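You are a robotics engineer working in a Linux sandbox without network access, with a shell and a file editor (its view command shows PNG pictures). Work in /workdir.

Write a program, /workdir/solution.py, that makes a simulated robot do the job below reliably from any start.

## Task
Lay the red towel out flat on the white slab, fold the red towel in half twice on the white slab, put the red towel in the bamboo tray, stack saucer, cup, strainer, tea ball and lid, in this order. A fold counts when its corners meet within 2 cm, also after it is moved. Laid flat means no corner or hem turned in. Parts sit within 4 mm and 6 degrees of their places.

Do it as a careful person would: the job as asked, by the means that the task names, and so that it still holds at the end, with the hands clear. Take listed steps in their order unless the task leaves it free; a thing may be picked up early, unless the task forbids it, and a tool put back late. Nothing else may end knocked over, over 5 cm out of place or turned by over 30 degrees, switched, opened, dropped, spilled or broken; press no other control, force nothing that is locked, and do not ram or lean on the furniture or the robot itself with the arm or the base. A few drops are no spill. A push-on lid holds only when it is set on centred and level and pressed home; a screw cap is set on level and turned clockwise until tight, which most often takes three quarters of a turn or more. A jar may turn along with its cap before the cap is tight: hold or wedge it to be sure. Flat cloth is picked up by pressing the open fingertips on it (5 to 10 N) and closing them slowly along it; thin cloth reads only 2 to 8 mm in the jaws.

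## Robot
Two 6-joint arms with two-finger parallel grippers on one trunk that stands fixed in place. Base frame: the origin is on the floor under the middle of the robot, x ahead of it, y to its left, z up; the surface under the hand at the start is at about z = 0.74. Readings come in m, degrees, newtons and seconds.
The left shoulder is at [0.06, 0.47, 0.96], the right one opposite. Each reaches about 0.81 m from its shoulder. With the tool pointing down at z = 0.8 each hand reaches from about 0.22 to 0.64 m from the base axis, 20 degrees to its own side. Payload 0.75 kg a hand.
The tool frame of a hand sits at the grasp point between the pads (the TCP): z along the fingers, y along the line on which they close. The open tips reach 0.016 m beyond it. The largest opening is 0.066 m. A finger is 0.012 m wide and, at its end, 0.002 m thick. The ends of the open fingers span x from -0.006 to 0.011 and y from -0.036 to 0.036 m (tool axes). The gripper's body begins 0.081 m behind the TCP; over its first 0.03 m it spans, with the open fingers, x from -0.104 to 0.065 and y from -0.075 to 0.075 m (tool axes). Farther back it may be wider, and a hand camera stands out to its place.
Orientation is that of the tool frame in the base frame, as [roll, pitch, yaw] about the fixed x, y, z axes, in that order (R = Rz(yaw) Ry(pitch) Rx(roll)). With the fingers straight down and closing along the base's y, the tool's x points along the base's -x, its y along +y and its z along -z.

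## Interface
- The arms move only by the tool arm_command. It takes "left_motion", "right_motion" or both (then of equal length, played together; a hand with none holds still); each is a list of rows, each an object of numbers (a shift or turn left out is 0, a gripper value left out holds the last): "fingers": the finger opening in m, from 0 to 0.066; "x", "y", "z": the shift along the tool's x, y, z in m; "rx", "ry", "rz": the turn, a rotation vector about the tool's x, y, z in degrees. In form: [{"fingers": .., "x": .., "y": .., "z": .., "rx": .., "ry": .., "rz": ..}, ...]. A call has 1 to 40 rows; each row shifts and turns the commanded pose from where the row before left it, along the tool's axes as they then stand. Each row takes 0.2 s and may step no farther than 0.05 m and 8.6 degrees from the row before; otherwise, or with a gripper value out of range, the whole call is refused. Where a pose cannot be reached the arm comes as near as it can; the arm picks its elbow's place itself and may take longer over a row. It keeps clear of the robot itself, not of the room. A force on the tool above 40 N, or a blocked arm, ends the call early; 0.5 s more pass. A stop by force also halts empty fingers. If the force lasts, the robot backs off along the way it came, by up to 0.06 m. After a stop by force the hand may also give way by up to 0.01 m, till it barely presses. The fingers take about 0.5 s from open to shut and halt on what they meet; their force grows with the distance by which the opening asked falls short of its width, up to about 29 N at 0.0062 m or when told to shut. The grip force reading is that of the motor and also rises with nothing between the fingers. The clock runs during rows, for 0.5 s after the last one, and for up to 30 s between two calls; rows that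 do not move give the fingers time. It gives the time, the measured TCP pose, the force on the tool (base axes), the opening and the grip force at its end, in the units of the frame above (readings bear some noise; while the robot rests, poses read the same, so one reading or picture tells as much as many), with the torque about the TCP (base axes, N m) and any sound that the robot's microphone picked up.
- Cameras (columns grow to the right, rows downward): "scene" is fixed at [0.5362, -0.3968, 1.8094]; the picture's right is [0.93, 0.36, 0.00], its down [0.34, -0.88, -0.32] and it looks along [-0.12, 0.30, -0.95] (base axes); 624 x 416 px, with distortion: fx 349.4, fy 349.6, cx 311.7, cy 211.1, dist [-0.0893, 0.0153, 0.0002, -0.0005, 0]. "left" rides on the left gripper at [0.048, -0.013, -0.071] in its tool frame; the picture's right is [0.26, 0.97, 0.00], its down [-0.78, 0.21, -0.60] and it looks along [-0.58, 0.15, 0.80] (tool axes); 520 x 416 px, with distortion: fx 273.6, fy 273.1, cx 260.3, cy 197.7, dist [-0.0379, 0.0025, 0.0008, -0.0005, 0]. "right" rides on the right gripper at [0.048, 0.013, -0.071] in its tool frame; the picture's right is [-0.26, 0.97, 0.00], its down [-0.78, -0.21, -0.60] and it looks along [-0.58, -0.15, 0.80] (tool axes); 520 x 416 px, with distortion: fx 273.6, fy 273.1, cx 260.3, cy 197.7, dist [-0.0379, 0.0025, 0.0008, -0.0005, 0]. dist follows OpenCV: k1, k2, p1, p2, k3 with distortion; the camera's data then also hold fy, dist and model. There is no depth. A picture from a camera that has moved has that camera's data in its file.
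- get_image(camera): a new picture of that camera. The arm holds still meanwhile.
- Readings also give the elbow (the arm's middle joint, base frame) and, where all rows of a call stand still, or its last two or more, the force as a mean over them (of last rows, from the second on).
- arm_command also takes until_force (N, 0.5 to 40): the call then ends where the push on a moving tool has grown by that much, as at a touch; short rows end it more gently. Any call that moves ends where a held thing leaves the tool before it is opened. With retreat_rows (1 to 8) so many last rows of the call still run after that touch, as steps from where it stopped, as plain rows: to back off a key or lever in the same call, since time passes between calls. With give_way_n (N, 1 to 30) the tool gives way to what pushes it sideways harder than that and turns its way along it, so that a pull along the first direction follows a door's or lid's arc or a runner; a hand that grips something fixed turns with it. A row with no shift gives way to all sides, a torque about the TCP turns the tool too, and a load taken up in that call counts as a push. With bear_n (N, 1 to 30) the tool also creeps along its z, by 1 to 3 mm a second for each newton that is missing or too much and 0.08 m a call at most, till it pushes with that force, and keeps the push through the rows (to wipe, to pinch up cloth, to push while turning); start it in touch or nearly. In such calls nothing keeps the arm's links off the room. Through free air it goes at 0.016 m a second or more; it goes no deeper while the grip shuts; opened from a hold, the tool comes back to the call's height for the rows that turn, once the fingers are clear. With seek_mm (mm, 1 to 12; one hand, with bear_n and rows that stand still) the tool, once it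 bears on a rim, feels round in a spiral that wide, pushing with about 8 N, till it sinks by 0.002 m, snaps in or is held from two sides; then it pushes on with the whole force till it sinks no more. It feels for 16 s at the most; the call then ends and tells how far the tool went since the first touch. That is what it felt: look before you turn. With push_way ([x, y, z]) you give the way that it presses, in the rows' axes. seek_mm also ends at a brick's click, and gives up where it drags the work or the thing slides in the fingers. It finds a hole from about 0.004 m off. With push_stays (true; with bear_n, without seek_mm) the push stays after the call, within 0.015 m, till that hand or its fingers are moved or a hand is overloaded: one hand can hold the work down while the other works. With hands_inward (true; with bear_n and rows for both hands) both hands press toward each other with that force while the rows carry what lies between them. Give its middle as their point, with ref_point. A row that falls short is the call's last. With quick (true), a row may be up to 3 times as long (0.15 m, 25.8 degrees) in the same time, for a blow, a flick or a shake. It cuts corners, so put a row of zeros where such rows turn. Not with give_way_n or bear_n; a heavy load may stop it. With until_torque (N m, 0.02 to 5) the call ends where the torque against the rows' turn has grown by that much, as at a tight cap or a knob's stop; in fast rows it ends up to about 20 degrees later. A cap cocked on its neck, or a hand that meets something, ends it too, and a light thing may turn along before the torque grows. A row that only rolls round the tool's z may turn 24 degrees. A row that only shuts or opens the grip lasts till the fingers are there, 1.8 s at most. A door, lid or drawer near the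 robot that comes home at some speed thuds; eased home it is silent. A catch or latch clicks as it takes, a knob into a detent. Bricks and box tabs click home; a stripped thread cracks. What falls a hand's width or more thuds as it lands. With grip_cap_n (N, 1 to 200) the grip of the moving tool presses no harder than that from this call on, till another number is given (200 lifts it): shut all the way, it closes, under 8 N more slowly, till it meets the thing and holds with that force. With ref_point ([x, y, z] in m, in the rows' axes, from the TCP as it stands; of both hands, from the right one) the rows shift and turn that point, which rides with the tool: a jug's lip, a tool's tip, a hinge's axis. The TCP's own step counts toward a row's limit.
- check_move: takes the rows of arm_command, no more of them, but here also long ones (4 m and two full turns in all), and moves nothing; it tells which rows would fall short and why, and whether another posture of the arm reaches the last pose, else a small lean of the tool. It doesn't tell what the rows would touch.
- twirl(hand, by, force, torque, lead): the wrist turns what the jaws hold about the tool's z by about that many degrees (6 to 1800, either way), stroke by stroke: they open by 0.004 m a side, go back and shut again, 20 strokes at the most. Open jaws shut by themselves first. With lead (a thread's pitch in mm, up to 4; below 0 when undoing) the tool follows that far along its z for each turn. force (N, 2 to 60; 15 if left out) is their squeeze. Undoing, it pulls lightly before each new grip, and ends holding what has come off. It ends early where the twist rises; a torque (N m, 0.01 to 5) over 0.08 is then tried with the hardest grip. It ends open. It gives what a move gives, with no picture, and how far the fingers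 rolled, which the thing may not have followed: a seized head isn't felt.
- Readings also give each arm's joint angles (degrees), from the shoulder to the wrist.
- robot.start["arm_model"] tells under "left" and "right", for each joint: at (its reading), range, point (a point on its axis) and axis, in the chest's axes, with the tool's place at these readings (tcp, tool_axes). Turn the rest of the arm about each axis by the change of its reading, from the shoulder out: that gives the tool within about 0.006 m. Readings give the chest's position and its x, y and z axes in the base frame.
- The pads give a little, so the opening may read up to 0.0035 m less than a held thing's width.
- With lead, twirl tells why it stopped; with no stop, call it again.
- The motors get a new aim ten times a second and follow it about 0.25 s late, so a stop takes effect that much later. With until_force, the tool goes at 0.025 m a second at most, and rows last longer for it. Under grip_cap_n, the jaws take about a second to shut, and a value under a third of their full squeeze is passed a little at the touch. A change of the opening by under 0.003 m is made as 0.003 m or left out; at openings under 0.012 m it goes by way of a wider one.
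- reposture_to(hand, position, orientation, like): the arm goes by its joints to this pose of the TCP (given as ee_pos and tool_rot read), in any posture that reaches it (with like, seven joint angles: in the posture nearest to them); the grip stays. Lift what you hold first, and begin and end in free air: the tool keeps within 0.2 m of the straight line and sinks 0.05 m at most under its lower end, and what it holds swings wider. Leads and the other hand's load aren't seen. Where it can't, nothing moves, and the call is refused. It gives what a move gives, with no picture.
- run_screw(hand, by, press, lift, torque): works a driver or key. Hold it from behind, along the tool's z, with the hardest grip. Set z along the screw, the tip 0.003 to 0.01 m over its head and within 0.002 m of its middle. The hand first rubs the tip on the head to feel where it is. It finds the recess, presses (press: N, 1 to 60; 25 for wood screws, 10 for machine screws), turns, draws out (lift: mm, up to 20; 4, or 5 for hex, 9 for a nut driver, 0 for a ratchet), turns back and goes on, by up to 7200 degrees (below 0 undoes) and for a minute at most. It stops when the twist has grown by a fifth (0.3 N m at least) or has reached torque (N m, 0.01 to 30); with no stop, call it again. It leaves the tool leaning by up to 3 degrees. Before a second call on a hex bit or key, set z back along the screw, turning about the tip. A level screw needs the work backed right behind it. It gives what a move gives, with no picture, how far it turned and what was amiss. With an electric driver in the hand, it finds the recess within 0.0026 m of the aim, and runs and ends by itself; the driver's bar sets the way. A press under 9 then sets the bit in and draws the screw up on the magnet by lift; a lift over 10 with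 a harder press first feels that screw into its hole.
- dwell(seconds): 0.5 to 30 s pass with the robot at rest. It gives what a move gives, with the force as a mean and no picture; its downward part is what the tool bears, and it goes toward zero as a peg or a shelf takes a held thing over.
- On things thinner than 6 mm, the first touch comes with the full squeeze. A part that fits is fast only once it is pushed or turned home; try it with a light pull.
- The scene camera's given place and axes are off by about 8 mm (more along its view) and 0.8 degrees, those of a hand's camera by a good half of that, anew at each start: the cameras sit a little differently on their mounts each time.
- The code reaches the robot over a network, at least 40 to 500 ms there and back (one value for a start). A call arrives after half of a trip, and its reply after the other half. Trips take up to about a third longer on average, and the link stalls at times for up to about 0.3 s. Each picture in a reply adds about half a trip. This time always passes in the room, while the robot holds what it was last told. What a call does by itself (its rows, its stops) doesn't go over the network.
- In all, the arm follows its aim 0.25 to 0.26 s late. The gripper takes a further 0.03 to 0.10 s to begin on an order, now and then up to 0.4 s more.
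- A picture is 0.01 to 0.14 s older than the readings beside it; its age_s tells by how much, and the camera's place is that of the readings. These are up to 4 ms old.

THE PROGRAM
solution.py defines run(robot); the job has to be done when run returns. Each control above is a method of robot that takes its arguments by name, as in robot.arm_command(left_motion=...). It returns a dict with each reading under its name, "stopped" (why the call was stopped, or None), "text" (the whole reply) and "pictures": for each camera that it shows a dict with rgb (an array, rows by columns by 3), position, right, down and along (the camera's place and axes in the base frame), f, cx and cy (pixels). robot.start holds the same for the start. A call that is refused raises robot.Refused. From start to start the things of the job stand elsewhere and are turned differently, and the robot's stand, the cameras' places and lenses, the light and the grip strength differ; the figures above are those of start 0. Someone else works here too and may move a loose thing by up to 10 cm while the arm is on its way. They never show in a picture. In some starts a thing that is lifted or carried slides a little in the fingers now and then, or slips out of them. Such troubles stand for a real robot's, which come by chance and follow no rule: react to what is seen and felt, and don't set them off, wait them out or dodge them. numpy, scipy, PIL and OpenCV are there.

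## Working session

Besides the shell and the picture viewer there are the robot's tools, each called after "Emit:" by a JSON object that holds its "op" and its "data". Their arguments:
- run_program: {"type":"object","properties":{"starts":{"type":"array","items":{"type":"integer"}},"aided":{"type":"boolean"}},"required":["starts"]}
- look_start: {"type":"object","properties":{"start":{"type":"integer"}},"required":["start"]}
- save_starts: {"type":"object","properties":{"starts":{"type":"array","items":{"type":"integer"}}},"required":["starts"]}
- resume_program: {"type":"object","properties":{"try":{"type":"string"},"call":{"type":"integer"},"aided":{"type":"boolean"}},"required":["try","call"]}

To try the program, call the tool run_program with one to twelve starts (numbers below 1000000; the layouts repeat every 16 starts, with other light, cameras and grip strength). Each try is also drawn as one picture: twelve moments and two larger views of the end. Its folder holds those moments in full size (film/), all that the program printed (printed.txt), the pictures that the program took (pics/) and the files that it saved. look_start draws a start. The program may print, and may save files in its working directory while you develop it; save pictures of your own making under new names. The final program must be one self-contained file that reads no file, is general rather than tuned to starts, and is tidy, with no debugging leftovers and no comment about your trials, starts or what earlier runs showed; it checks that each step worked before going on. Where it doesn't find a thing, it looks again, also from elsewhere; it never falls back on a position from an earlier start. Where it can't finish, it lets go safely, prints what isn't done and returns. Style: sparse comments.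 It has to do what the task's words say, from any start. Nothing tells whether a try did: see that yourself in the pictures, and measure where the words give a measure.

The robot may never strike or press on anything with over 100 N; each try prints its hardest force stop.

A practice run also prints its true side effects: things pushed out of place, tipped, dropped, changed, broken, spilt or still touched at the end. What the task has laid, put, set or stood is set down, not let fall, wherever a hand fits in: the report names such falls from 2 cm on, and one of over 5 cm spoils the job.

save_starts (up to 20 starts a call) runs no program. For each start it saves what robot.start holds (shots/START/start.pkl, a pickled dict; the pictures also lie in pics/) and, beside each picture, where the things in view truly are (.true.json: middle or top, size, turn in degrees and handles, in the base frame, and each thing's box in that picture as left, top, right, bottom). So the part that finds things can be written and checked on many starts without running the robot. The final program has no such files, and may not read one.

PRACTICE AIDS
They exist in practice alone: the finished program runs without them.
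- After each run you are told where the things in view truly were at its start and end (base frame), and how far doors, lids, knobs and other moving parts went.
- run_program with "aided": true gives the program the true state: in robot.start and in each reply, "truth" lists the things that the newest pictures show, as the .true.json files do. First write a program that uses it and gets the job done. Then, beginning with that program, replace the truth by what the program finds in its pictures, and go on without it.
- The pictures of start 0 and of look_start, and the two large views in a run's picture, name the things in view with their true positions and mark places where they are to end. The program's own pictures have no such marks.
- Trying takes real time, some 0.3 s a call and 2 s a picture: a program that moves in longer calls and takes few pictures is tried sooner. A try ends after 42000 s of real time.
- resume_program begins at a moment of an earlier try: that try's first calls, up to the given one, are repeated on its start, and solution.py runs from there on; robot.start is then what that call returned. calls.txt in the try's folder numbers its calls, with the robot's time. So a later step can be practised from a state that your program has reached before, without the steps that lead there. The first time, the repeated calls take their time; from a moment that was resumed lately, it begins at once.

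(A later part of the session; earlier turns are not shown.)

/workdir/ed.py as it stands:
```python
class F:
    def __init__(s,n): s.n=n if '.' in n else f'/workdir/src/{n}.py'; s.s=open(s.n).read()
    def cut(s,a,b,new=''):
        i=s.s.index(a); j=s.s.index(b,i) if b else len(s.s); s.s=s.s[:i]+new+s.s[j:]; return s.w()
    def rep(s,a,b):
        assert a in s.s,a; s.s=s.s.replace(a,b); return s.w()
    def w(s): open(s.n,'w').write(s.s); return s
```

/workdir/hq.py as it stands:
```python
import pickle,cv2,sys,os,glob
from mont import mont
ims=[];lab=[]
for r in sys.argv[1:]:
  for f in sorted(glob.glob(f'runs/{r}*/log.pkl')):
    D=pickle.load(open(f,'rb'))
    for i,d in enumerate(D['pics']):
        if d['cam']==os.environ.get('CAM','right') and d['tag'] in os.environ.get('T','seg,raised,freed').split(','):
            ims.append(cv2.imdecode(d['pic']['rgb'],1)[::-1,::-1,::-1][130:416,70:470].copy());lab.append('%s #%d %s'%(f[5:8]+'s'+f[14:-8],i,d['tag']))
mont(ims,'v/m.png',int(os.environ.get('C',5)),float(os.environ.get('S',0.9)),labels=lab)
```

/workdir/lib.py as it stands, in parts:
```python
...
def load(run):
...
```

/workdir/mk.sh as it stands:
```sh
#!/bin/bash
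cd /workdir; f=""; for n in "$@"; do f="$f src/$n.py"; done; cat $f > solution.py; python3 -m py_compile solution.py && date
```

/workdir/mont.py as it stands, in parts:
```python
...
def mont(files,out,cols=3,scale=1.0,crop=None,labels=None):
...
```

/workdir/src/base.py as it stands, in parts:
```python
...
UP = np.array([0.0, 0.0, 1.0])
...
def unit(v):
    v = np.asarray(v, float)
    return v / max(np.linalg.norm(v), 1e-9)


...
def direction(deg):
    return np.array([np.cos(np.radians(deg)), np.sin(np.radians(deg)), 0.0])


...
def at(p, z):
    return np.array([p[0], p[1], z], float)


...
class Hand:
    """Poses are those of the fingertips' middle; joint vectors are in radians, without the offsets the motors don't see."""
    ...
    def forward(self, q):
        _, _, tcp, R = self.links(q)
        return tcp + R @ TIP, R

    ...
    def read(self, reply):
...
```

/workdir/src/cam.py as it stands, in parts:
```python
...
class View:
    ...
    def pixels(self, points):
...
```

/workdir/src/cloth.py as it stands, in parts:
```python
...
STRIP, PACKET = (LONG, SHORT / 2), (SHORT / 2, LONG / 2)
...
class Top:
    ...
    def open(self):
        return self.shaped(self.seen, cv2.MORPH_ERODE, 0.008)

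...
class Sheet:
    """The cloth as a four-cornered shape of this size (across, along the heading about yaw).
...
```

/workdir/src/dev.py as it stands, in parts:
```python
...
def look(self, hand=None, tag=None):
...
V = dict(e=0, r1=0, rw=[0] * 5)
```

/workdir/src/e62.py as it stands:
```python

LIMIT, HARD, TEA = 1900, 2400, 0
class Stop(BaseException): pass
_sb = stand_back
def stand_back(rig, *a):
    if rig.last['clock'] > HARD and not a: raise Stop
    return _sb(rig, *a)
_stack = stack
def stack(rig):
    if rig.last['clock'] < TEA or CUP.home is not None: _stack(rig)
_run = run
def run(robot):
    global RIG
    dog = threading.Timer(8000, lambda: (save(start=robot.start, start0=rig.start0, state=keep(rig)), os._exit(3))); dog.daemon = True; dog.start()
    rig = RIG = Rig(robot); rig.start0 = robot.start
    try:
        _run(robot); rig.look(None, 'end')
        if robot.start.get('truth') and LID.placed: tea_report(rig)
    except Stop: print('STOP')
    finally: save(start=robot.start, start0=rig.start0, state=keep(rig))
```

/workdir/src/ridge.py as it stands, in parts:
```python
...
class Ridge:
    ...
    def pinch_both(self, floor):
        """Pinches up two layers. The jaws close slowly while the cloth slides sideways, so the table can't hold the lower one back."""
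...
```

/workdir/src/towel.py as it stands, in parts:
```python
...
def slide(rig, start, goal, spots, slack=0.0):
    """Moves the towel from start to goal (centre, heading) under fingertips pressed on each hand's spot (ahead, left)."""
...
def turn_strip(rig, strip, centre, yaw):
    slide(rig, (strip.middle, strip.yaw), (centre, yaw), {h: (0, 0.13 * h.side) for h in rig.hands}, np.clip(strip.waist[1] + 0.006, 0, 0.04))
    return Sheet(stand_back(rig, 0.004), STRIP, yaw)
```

Emit:
{"op": "resume_program", "data": {"try": "178_start110", "call": 232, "aided": true}}

```text
start 110: the program ran to its end; ended at 528 s after 90 calls; force stops 0; side effects: towel tray was pushed out of place; picture: runs/180_start110/film.png
truly, at the start (base frame, m): red towel middle [0.556, 0.089, 0.761], its own corners [[0.548, 0.211, 0.742], [0.506, 0.069, 0.741], [0.584, -0.026, 0.741], [0.62, 0.194, 0.741]], 25% lying open; white slab top [0.448, -0.02, 0.74], turned -90.0 degrees; towel tray top [0.449, -0.399, 0.746], turned -77.0 degrees; green saucer middle [0.31, 0.285, 0.757], turned -88.0 degrees; green tea cup middle [0.424, 0.307, 0.783], turned -13.0 degrees; tea strainer middle [0.705, 0.229, 0.761], turned 41.0 degrees; pressed tea ball middle [0.515, 0.273, 0.762], turned -89.0 degrees; green cup lid middle [0.534, 0.367, 0.766], turned 127.0 degrees; tea board middle [0.401, 0.316, 0.747], turned -88.0 degrees
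truly, at the end (base frame, m): red towel middle [0.392, -0.071, 0.744], its own corners [[0.491, -0.009, 0.751], [0.481, -0.021, 0.741], [0.487, -0.008, 0.741], [0.486, 0.0, 0.741]], 27% lying open; white slab top [0.448, -0.02, 0.74], turned -90.0 degrees; towel tray top [0.364, -0.511, 0.746], turned 176.0 degrees; green saucer middle [0.31, 0.285, 0.757], turned -88.0 degrees; green tea cup middle [0.424, 0.307, 0.783], turned -13.0 degrees; tea strainer middle [0.705, 0.229, 0.761], turned 41.0 degrees; pressed tea ball middle [0.515, 0.273, 0.762], turned -89.0 degrees; green cup lid middle [0.534, 0.367, 0.766], turned 127.0 degrees; bamboo tray middle [0.364, -0.511, 0.751], turned 176.0 degrees; tea board middle [0.401, 0.316, 0.747], turned -88.0 degrees
```

```bash
cd /workdir && cut -c1-220 runs/180_start110/mine.txt | grep -v "sheet\|^  \["; C=4 S=1.1 python3 hq.py 180
```

```text
VARIANT dict(es=[0,0.002,0.002,0.002])
spun t=390 pairs 390 396 cross 7 6 all 397 [[-197, 63, 7], [194, 65, 4], [200, 67, 3], [-196, 68, 1]]
   excess [[5, 3, 4, 3, 4, 4, 7], [11, 11, 10, 9, 8, 9, 10]]
   down left [-0.6 -0.6  1.6] tilt 32
   down right [-1.5  1.1  3.8] tilt 32
   drifted [(0.0141, np.float64(10.9), array([-1.2, -5.4, -0.4])), (0.0141, np.float64(10.4), array([ 2.7, -1. ,  0.3]))]
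   shut [(0.003, 22.5), (0.003, 23.1)]
pinched t=406 pairs 356 361 cross 8 7 all 363 [[-175, 77, 7], [180, 56, 4], [188, 55, 3], [-172, 82, 1]] hands [-3, -54, 7] [0, 47, 10] 0.003 0.003
   grip [22.5, 23.1]
!! call not played 420.2 None ['left hand out of reach, approached as far as the arm can: row 20 (row 20: joint 2 at its end (1 is at the shoulder); short by 0.006 m and 0.0 degrees)']
spun t=431 pairs 388 392 cross 8 7 all 395 [[-197, 66, 7], [191, 68, 3], [198, 68, 2], [-195, 71, 1]]
   excess [[5, 5, 5, 4, 3, 3, 9], [8, 9, 8, 8, 8, 9, 12]]
   down left [2.  0.3 5.2] tilt 32
   down right [-2.   0.1  3.5] tilt 32
   drifted [(0.0122, np.float64(5.8), array([-0.2, -6.1, -0.4])), (0.0148, np.float64(11.3), array([ 3.9, -0.6,  0.5]))]
   shut [(0.0042, 6.2), (0.0049, 5.5)]
pinched t=451 pairs 343 350 cross 7 8 all 351 [[-168, 85, 7], [175, 63, 4], [182, 63, 3], [-167, 88, 1]] hands [-1, -54, 5] [1, 42, 6] 0.003 0.0034
   grip [23.1, 20.0]
spun t=477 pairs 384 391 cross 7 9 all 392 [[-196, 67, 7], [187, 70, 4], [196, 71, 3], [-195, 72, 1]]
   excess [[5, 4, 6, 3, 4, 3, 6], [6, 7, 6, 9, 9, 9, 12]]
   down left [ 0.8 -1.6  0.5] tilt 32
   down right [-0.9  1.8  1. ] tilt 32
   drifted [(0.0125, np.float64(9.0), array([-0.4, -5.1, -0.3])), (0.0141, np.float64(13.3), array([ 0.7,  4.4, -0.1]))]
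   shut [(0.0049, 4.9), (0.0053, 5.2)]
pinched t=496 pairs 347 353 cross 7 7 all 354 [[-176, 76, 7], [171, 69, 4], [178, 70, 3], [-175, 80, 1]] hands [0, -53, 8] [-2, 49, 8] 0.0038 0.0042
   grip [19.1, 22.9]
raised t=498 pairs 339 345 cross 7 7 all 346 [[-171, 73, 7], [168, 65, 4], [175, 66, 3], [-169, 77, 1]] hands [-2, -59, 32] [1, 47, 31] 0.0038 0.0042
hang t=510 pairs 25 12 cross 23 9 all 25 [[-316, 64, 49], [-293, 61, 42], [-298, 63, 35], [-303, 52, 35]] hands [-295, -59, 224] [-292, 46, 225] 0.0034 0.0034
   flung 1.2
touch t=512 pairs 16 7 cross 15 14 all 19 [[-212, 66, 12], [-200, 64, 1], [-214, 65, 1], [-219, 59, 1]] hands [-76, -50, 92] [-85, 46, 86] 0.0034 0.0034
laid t=514 pairs 17 8 cross 14 14 all 20 [[-171, 76, 12], [-159, 73, 1], [-172, 75, 1], [-178, 70, 1]] hands [-10, -58, 17] [3, 45, 23] 0.0034 0.0034
steered t=518 pairs 19 10 cross 13 14 all 23 [[-178, 46, 11], [-162, 46, 1], [-176, 46, 1], [-185, 41, 1]] hands [-1, -57, 10] [-2, 43, 15] 0.0034 0.0034
freed t=521 pairs 19 8 cross 14 14 all 22 [[-169, 58, 11], [-154, 53, 1], [-168, 54, 1], [-175, 50, 1]] hands [25, -60, 69] [26, 46, 78] 0.0502 0.0505
CHECK True [[10, 11, 8, 7, 6, 3, -1], [7, 10, 11, 12, 9, 10, 8]]
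FOLD t=527 pairs 19 8 cross 14 14 all 22 [[-95, 67, 11], [-80, 63, 1], [-94, 63, 1], [-101, 59, 1]]
```

View /workdir/v/m.png

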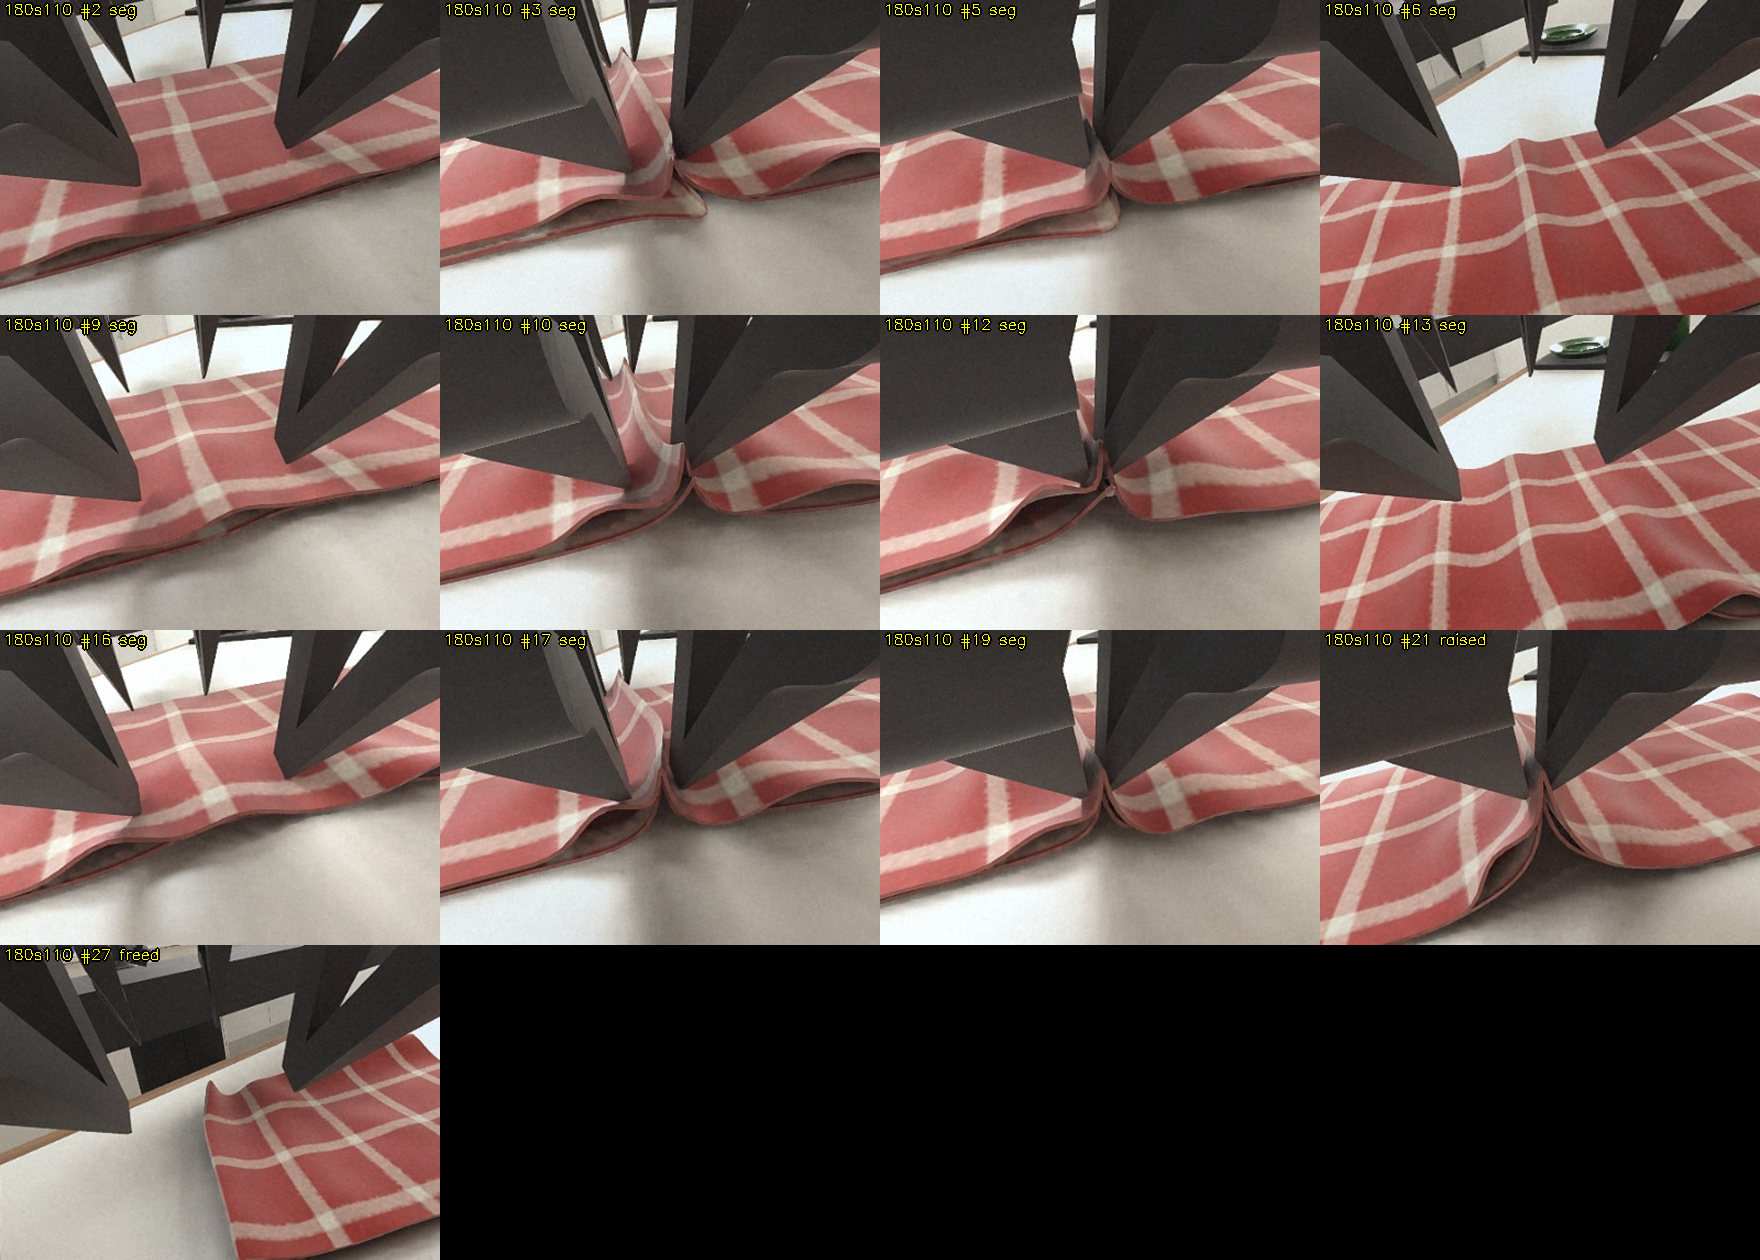

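```bash
cd /workdir && cat src/cam.py | head -60; cat lib.py | head -40; cat zz.py
```

```text
# ---------------------------------------------------------------- cameras

class View:
    """A picture with the place and axes that its camera really had."""

    def __init__(self, picture, hand=None):
        self.rgb, self.hand = picture['rgb'], hand
        self.K = np.array([[picture['f'], 0, picture['cx']], [0, picture.get('fy', picture['f']), picture['cy']], [0, 0, 1.0]])
        self.lens = np.array(picture.get('dist', np.zeros(5)), float)
        u, _, v = np.linalg.svd(np.array([picture['right'], picture['down'], picture['along']], float).T)
        self.p, self.R = np.array(picture['position'], float), u @ v
        self.f = self.K[0, 0]

    def pixels(self, points):
        c = (np.asarray(points, float) - self.p) @ self.R
        depth = np.where(c[..., 2] > 1e-3, c[..., 2], np.nan)
        x, y = c[..., 0] / depth, c[..., 1] / depth
        k1, k2, p1, p2, k3 = self.lens
        r = x * x + y * y
        r = np.where(r < 2.5, r, np.nan)
        s = 1 + r * (k1 + r * (k2 + r * k3))
        u, v = x * s + 2 * p1 * x * y + p2 * (r + 2 * x * x), y * s + p1 * (r + 2 * y * y) + 2 * p2 * x * y
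        return np.nan_to_num(np.stack([u * self.K[0, 0] + self.K[0, 2], v * self.K[1, 1] + self.K[1, 2]], -1), nan=-1e4)

    def sights(self, pixels):
        """Lines of sight in the camera's own axes."""
        pixels = np.asarray(pixels, float).reshape(-1, 1, 2)
        if not len(pixels):
            return np.zeros((0, 3))
        stop = (cv2.TERM_CRITERIA_COUNT, 20, 0)
        flat = cv2.undistortPointsIter(pixels, self.K, self.lens, None, None, stop).reshape(-1, 2)
        return np.c_[flat, np.ones(len(flat))]

    def on_plane(self, pixels, z):
        rays = self.sights(pixels) @ self.R.T
        return self.p + rays * ((z - self.p[2]) / np.minimum(rays[:, 2], -1e-3))[:, None]

    def within(self, pixels, margin=2):
        h, w = self.rgb.shape[:2]
        return np.all((pixels >= margin) & (pixels <= np.array([w, h]) - 1 - margin), -1)


def sample(image, pixels):
    pixels = np.asarray(pixels, float)
    if image.ndim == 3:
        return np.stack([sample(image[..., k], pixels) for k in range(image.shape[2])], -1)
    return ndimage.map_coordinates(image, [pixels[..., 1], pixels[..., 0]], order=1, mode='nearest')


def edge_points(image, least):
    """Sub-pixel edge points of a smooth one-channel image, with normals toward the brighter side."""
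    gx, gy = cv2.Sobel(image, cv2.CV_32F, 1, 0) / 8, cv2.Sobel(image, cv2.CV_32F, 0, 1) / 8
    size = np.hypot(gx, gy)
    ys, xs = np.nonzero(size[4:-4, 4:-4] > least)
    ys, xs = ys + 4, xs + 4
    points, mid = np.c_[xs, ys].astype(float), size[ys, xs]
    normals = np.c_[gx[ys, xs], gy[ys, xs]] / mid[:, None]
    back, front = sample(size, points - normals), sample(size, points + normals)
import pickle,json,time,sys
exec(''.join(open(f'src/{n}.py').read() for n in 'base cam calib cloth towel ridge flat tray parts'.split()))
np.set_printoptions(precision=4, suppress=True, linewidth=200)
from mont import mont
def load(run):
    D=pickle.load(open(f'runs/{run}/log.pkl','rb')); S=D['state']
    for d in D['pics']:
        if d['pic']['rgb'].ndim<3: d['pic']['rgb']=cv2.imdecode(d['pic']['rgb'],1)
        if 'p' in d:
            v=View(d['pic']); v.p,v.R=d['p'],d['R']; v.white=S['white'][d['cam']]; v.clear=np.ones(v.rgb.shape[:2],np.uint8); v.hand=d['cam']!='scene'
            if d['cam']!='scene': v.clear[S['hands'][d['cam']][3]]=0
            d['v']=v
    s0=np.array(next(t for t in D['start0']['truth'] if t['name']=='white slab')['top'])
    D['mine']=lambda p:(np.array(p)-s0)@about_z(S['slab_yaw']).T+S['slab']
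    D['T']={t['name']:t for d in D['pics'][::-1] for t in d['truth'] or []}
    return D
exec(open('lib.py').read())
# zz.py run:i,j ... : big top views centred on the towel
import os
ims=[];lab=[]
for a in sys.argv[1:]:
    r,ks=a.split(':');D=load(r)
    for k in ks.split(','):
        for i in ([int(k)] if k.lstrip('-').isdigit() else [i for i,d in enumerate(D['pics']) if d['tag']==k and d['cam']=='scene']):
            d=D['pics'][i];t=next(t for t in d['truth'] if t['name']=='red towel')
            top=Top(d['v'],at(D['mine'](t['centre']),D['state']['table']+0.001),float(os.environ.get('H',0.23)),float(os.environ.get('ST',0.0011)))
            im=np.ascontiguousarray(np.clip(top.rgb*225,0,255).astype(np.uint8)[...,::-1])
            for c in D['mine'](t['own_corners']): cv2.circle(im,tuple(int(v) for v in top.pixels(c)),3,(0,255,0),1)
            n=len(im);cut=float(os.environ.get('CUT',0.13));ims.append(im[::-1,::-1][int(n*cut):int(n*(1-cut))]);lab.append('%s #%d %s %.2f'%(r[:3]+r[9:].join('s '),i,d['tag'],t['lies_open']))
mont(ims,'v/m.png',int(os.environ.get('C',3)),1,labels=lab)
```

```bash
cd /workdir && cat > rq.py <<'E'
exec(open('lib.py').read())
import os
ims=[];lab=[]
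for a in sys.argv[1:]:
    r,ks=a.split(':');D=load(r);S=D['state']
    for i in map(int,ks.split(',')):
        d=D['pics'][i];h=Hand(d['cam'],D['start0']);h.offset,h.shift=S['hands'][d['cam']][:2]
        tip,R=h.forward(d['q'][h.name]+d['off'][h.name]);g=d['gap'][h.name]
        a=unit(at(R[:,1],0)); a=a*np.sign(a@direction(-140)); b=np.cross(UP,a)
        u,w=np.meshgrid(np.arange(-0.07,0.07,0.00025),np.arange(-0.07,0.04,0.00025))
        P=at(tip,S['table']+0.004)+u[...,None]*a+w[...,None]*b
        im=np.ascontiguousarray(cv2.remap(d['v'].rgb,d['v'].pixels(P).astype(np.float32),None,cv2.INTER_LINEAR)[...,::-1])
        for s in (-g/2,0,g/2): cv2.circle(im,(int((s+0.07)/0.00025),280),3,(0,255,0),-1)
        for s in range(-60,61,10): cv2.line(im,(280+4*s,425),(280+4*s,440),(255,0,0),1)
        ims.append(im);lab.append('%s #%d z %.0f (ahead ->)'%(r[:3],i,(tip[2]-S['table'])*1000))
mont(ims,'v/m.png',3,1,labels=lab)
E
python3 rq.py 180_start110:2,9,16,6,13
```

```text
(no output)
```

View /workdir/v/m.png

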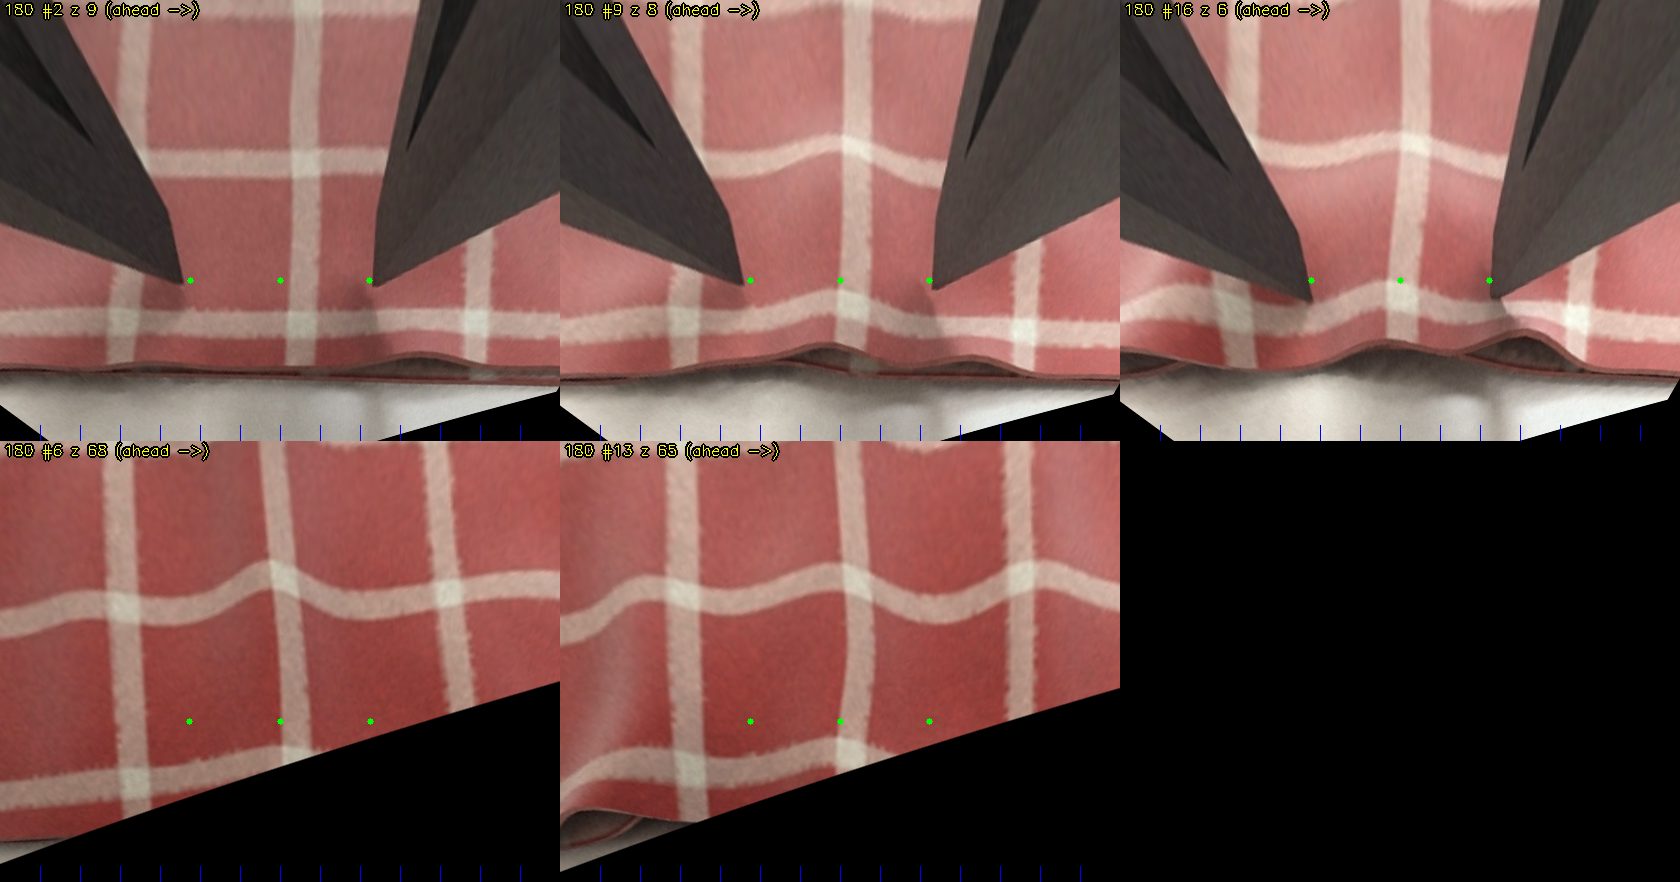

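```bash
cd /workdir && python3 - <<'E'
from ed import F
t=F('towel')
t.rep("def slide(rig, start, goal, spots, slack=0.0):","def slide(rig, start, goal, spots, stretch_by=0.0):")
t.rep("taut = 1 + (0.04 + slack / 0.26) * share * (len(spots) - 1)","taut = 1 + stretch_by * share")
t.cut("def turn_strip","    return Sheet(stand_back(rig, 0.004), STRIP, yaw)",'''def turn_strip(rig, strip, centre, yaw):
    """Slides the towel that is folded once there, and draws it smooth on the way. Gives it as it lies then."""
    out = 0.13 - np.clip(strip.waist[1] + 0.006, 0, 0.04) / 2
    slide(rig, (strip.middle, strip.yaw), (centre, yaw), {h: (0, out * h.side) for h in rig.hands}, 0.135 / out - 1)
''')
F('flat').rep("{h: (-0.11, 0.13 * h.side) for h in rig.hands})","{h: (-0.11, 0.13 * h.side) for h in rig.hands}, 0.04)")
f=F('fold')
f.rep("for ahead in V['es']:","for k, ahead in enumerate(V['es']):")
f.rep("if ridge.pinch_both(0.005):","if ridge.pinch_both(0.005) and k:")
f.rep("        rig.look(rig.right, 'seg') #D\n","")
r=F('ridge')
r.rep("; self.rig.look(self.rig.right, 'seg') #D"," #D")
F('dev').rep("V = dict(e=0, r1=0, rw=[0] * 5)","V = dict(es=[0.002, -0.002, 0, 0.002, 0.002])")
E
grep -n "slide(" src/{towel,flat,fold,tray,ridge}.py; sed -i 's/^LIMIT, HARD, TEA = .*/LIMIT, HARD, TEA = 1100, 1600, 0/' src/e62.py; ./mk.sh base cam calib cloth dev towel ridge flat tray fold parts tea main e62
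```

```text
src/towel.py:133:def slide(rig, start, goal, spots, stretch_by=0.0):
src/towel.py:151:    slide(rig, (centre, 0.0), (centre + shift + 0.008 * unit(shift), 0.0), {nearer_hand(rig, centre + spot + shift): spot[:2]})
src/towel.py:158:    slide(rig, (strip.middle, strip.yaw), (centre, yaw), {h: (0, out * h.side) for h in rig.hands}, 0.135 / out - 1)
src/flat.py:290:        slide(rig, (middle, yaw), (goal, 0.0), {h: (-0.11, 0.13 * h.side) for h in rig.hands}, 0.04)
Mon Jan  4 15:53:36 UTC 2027
```

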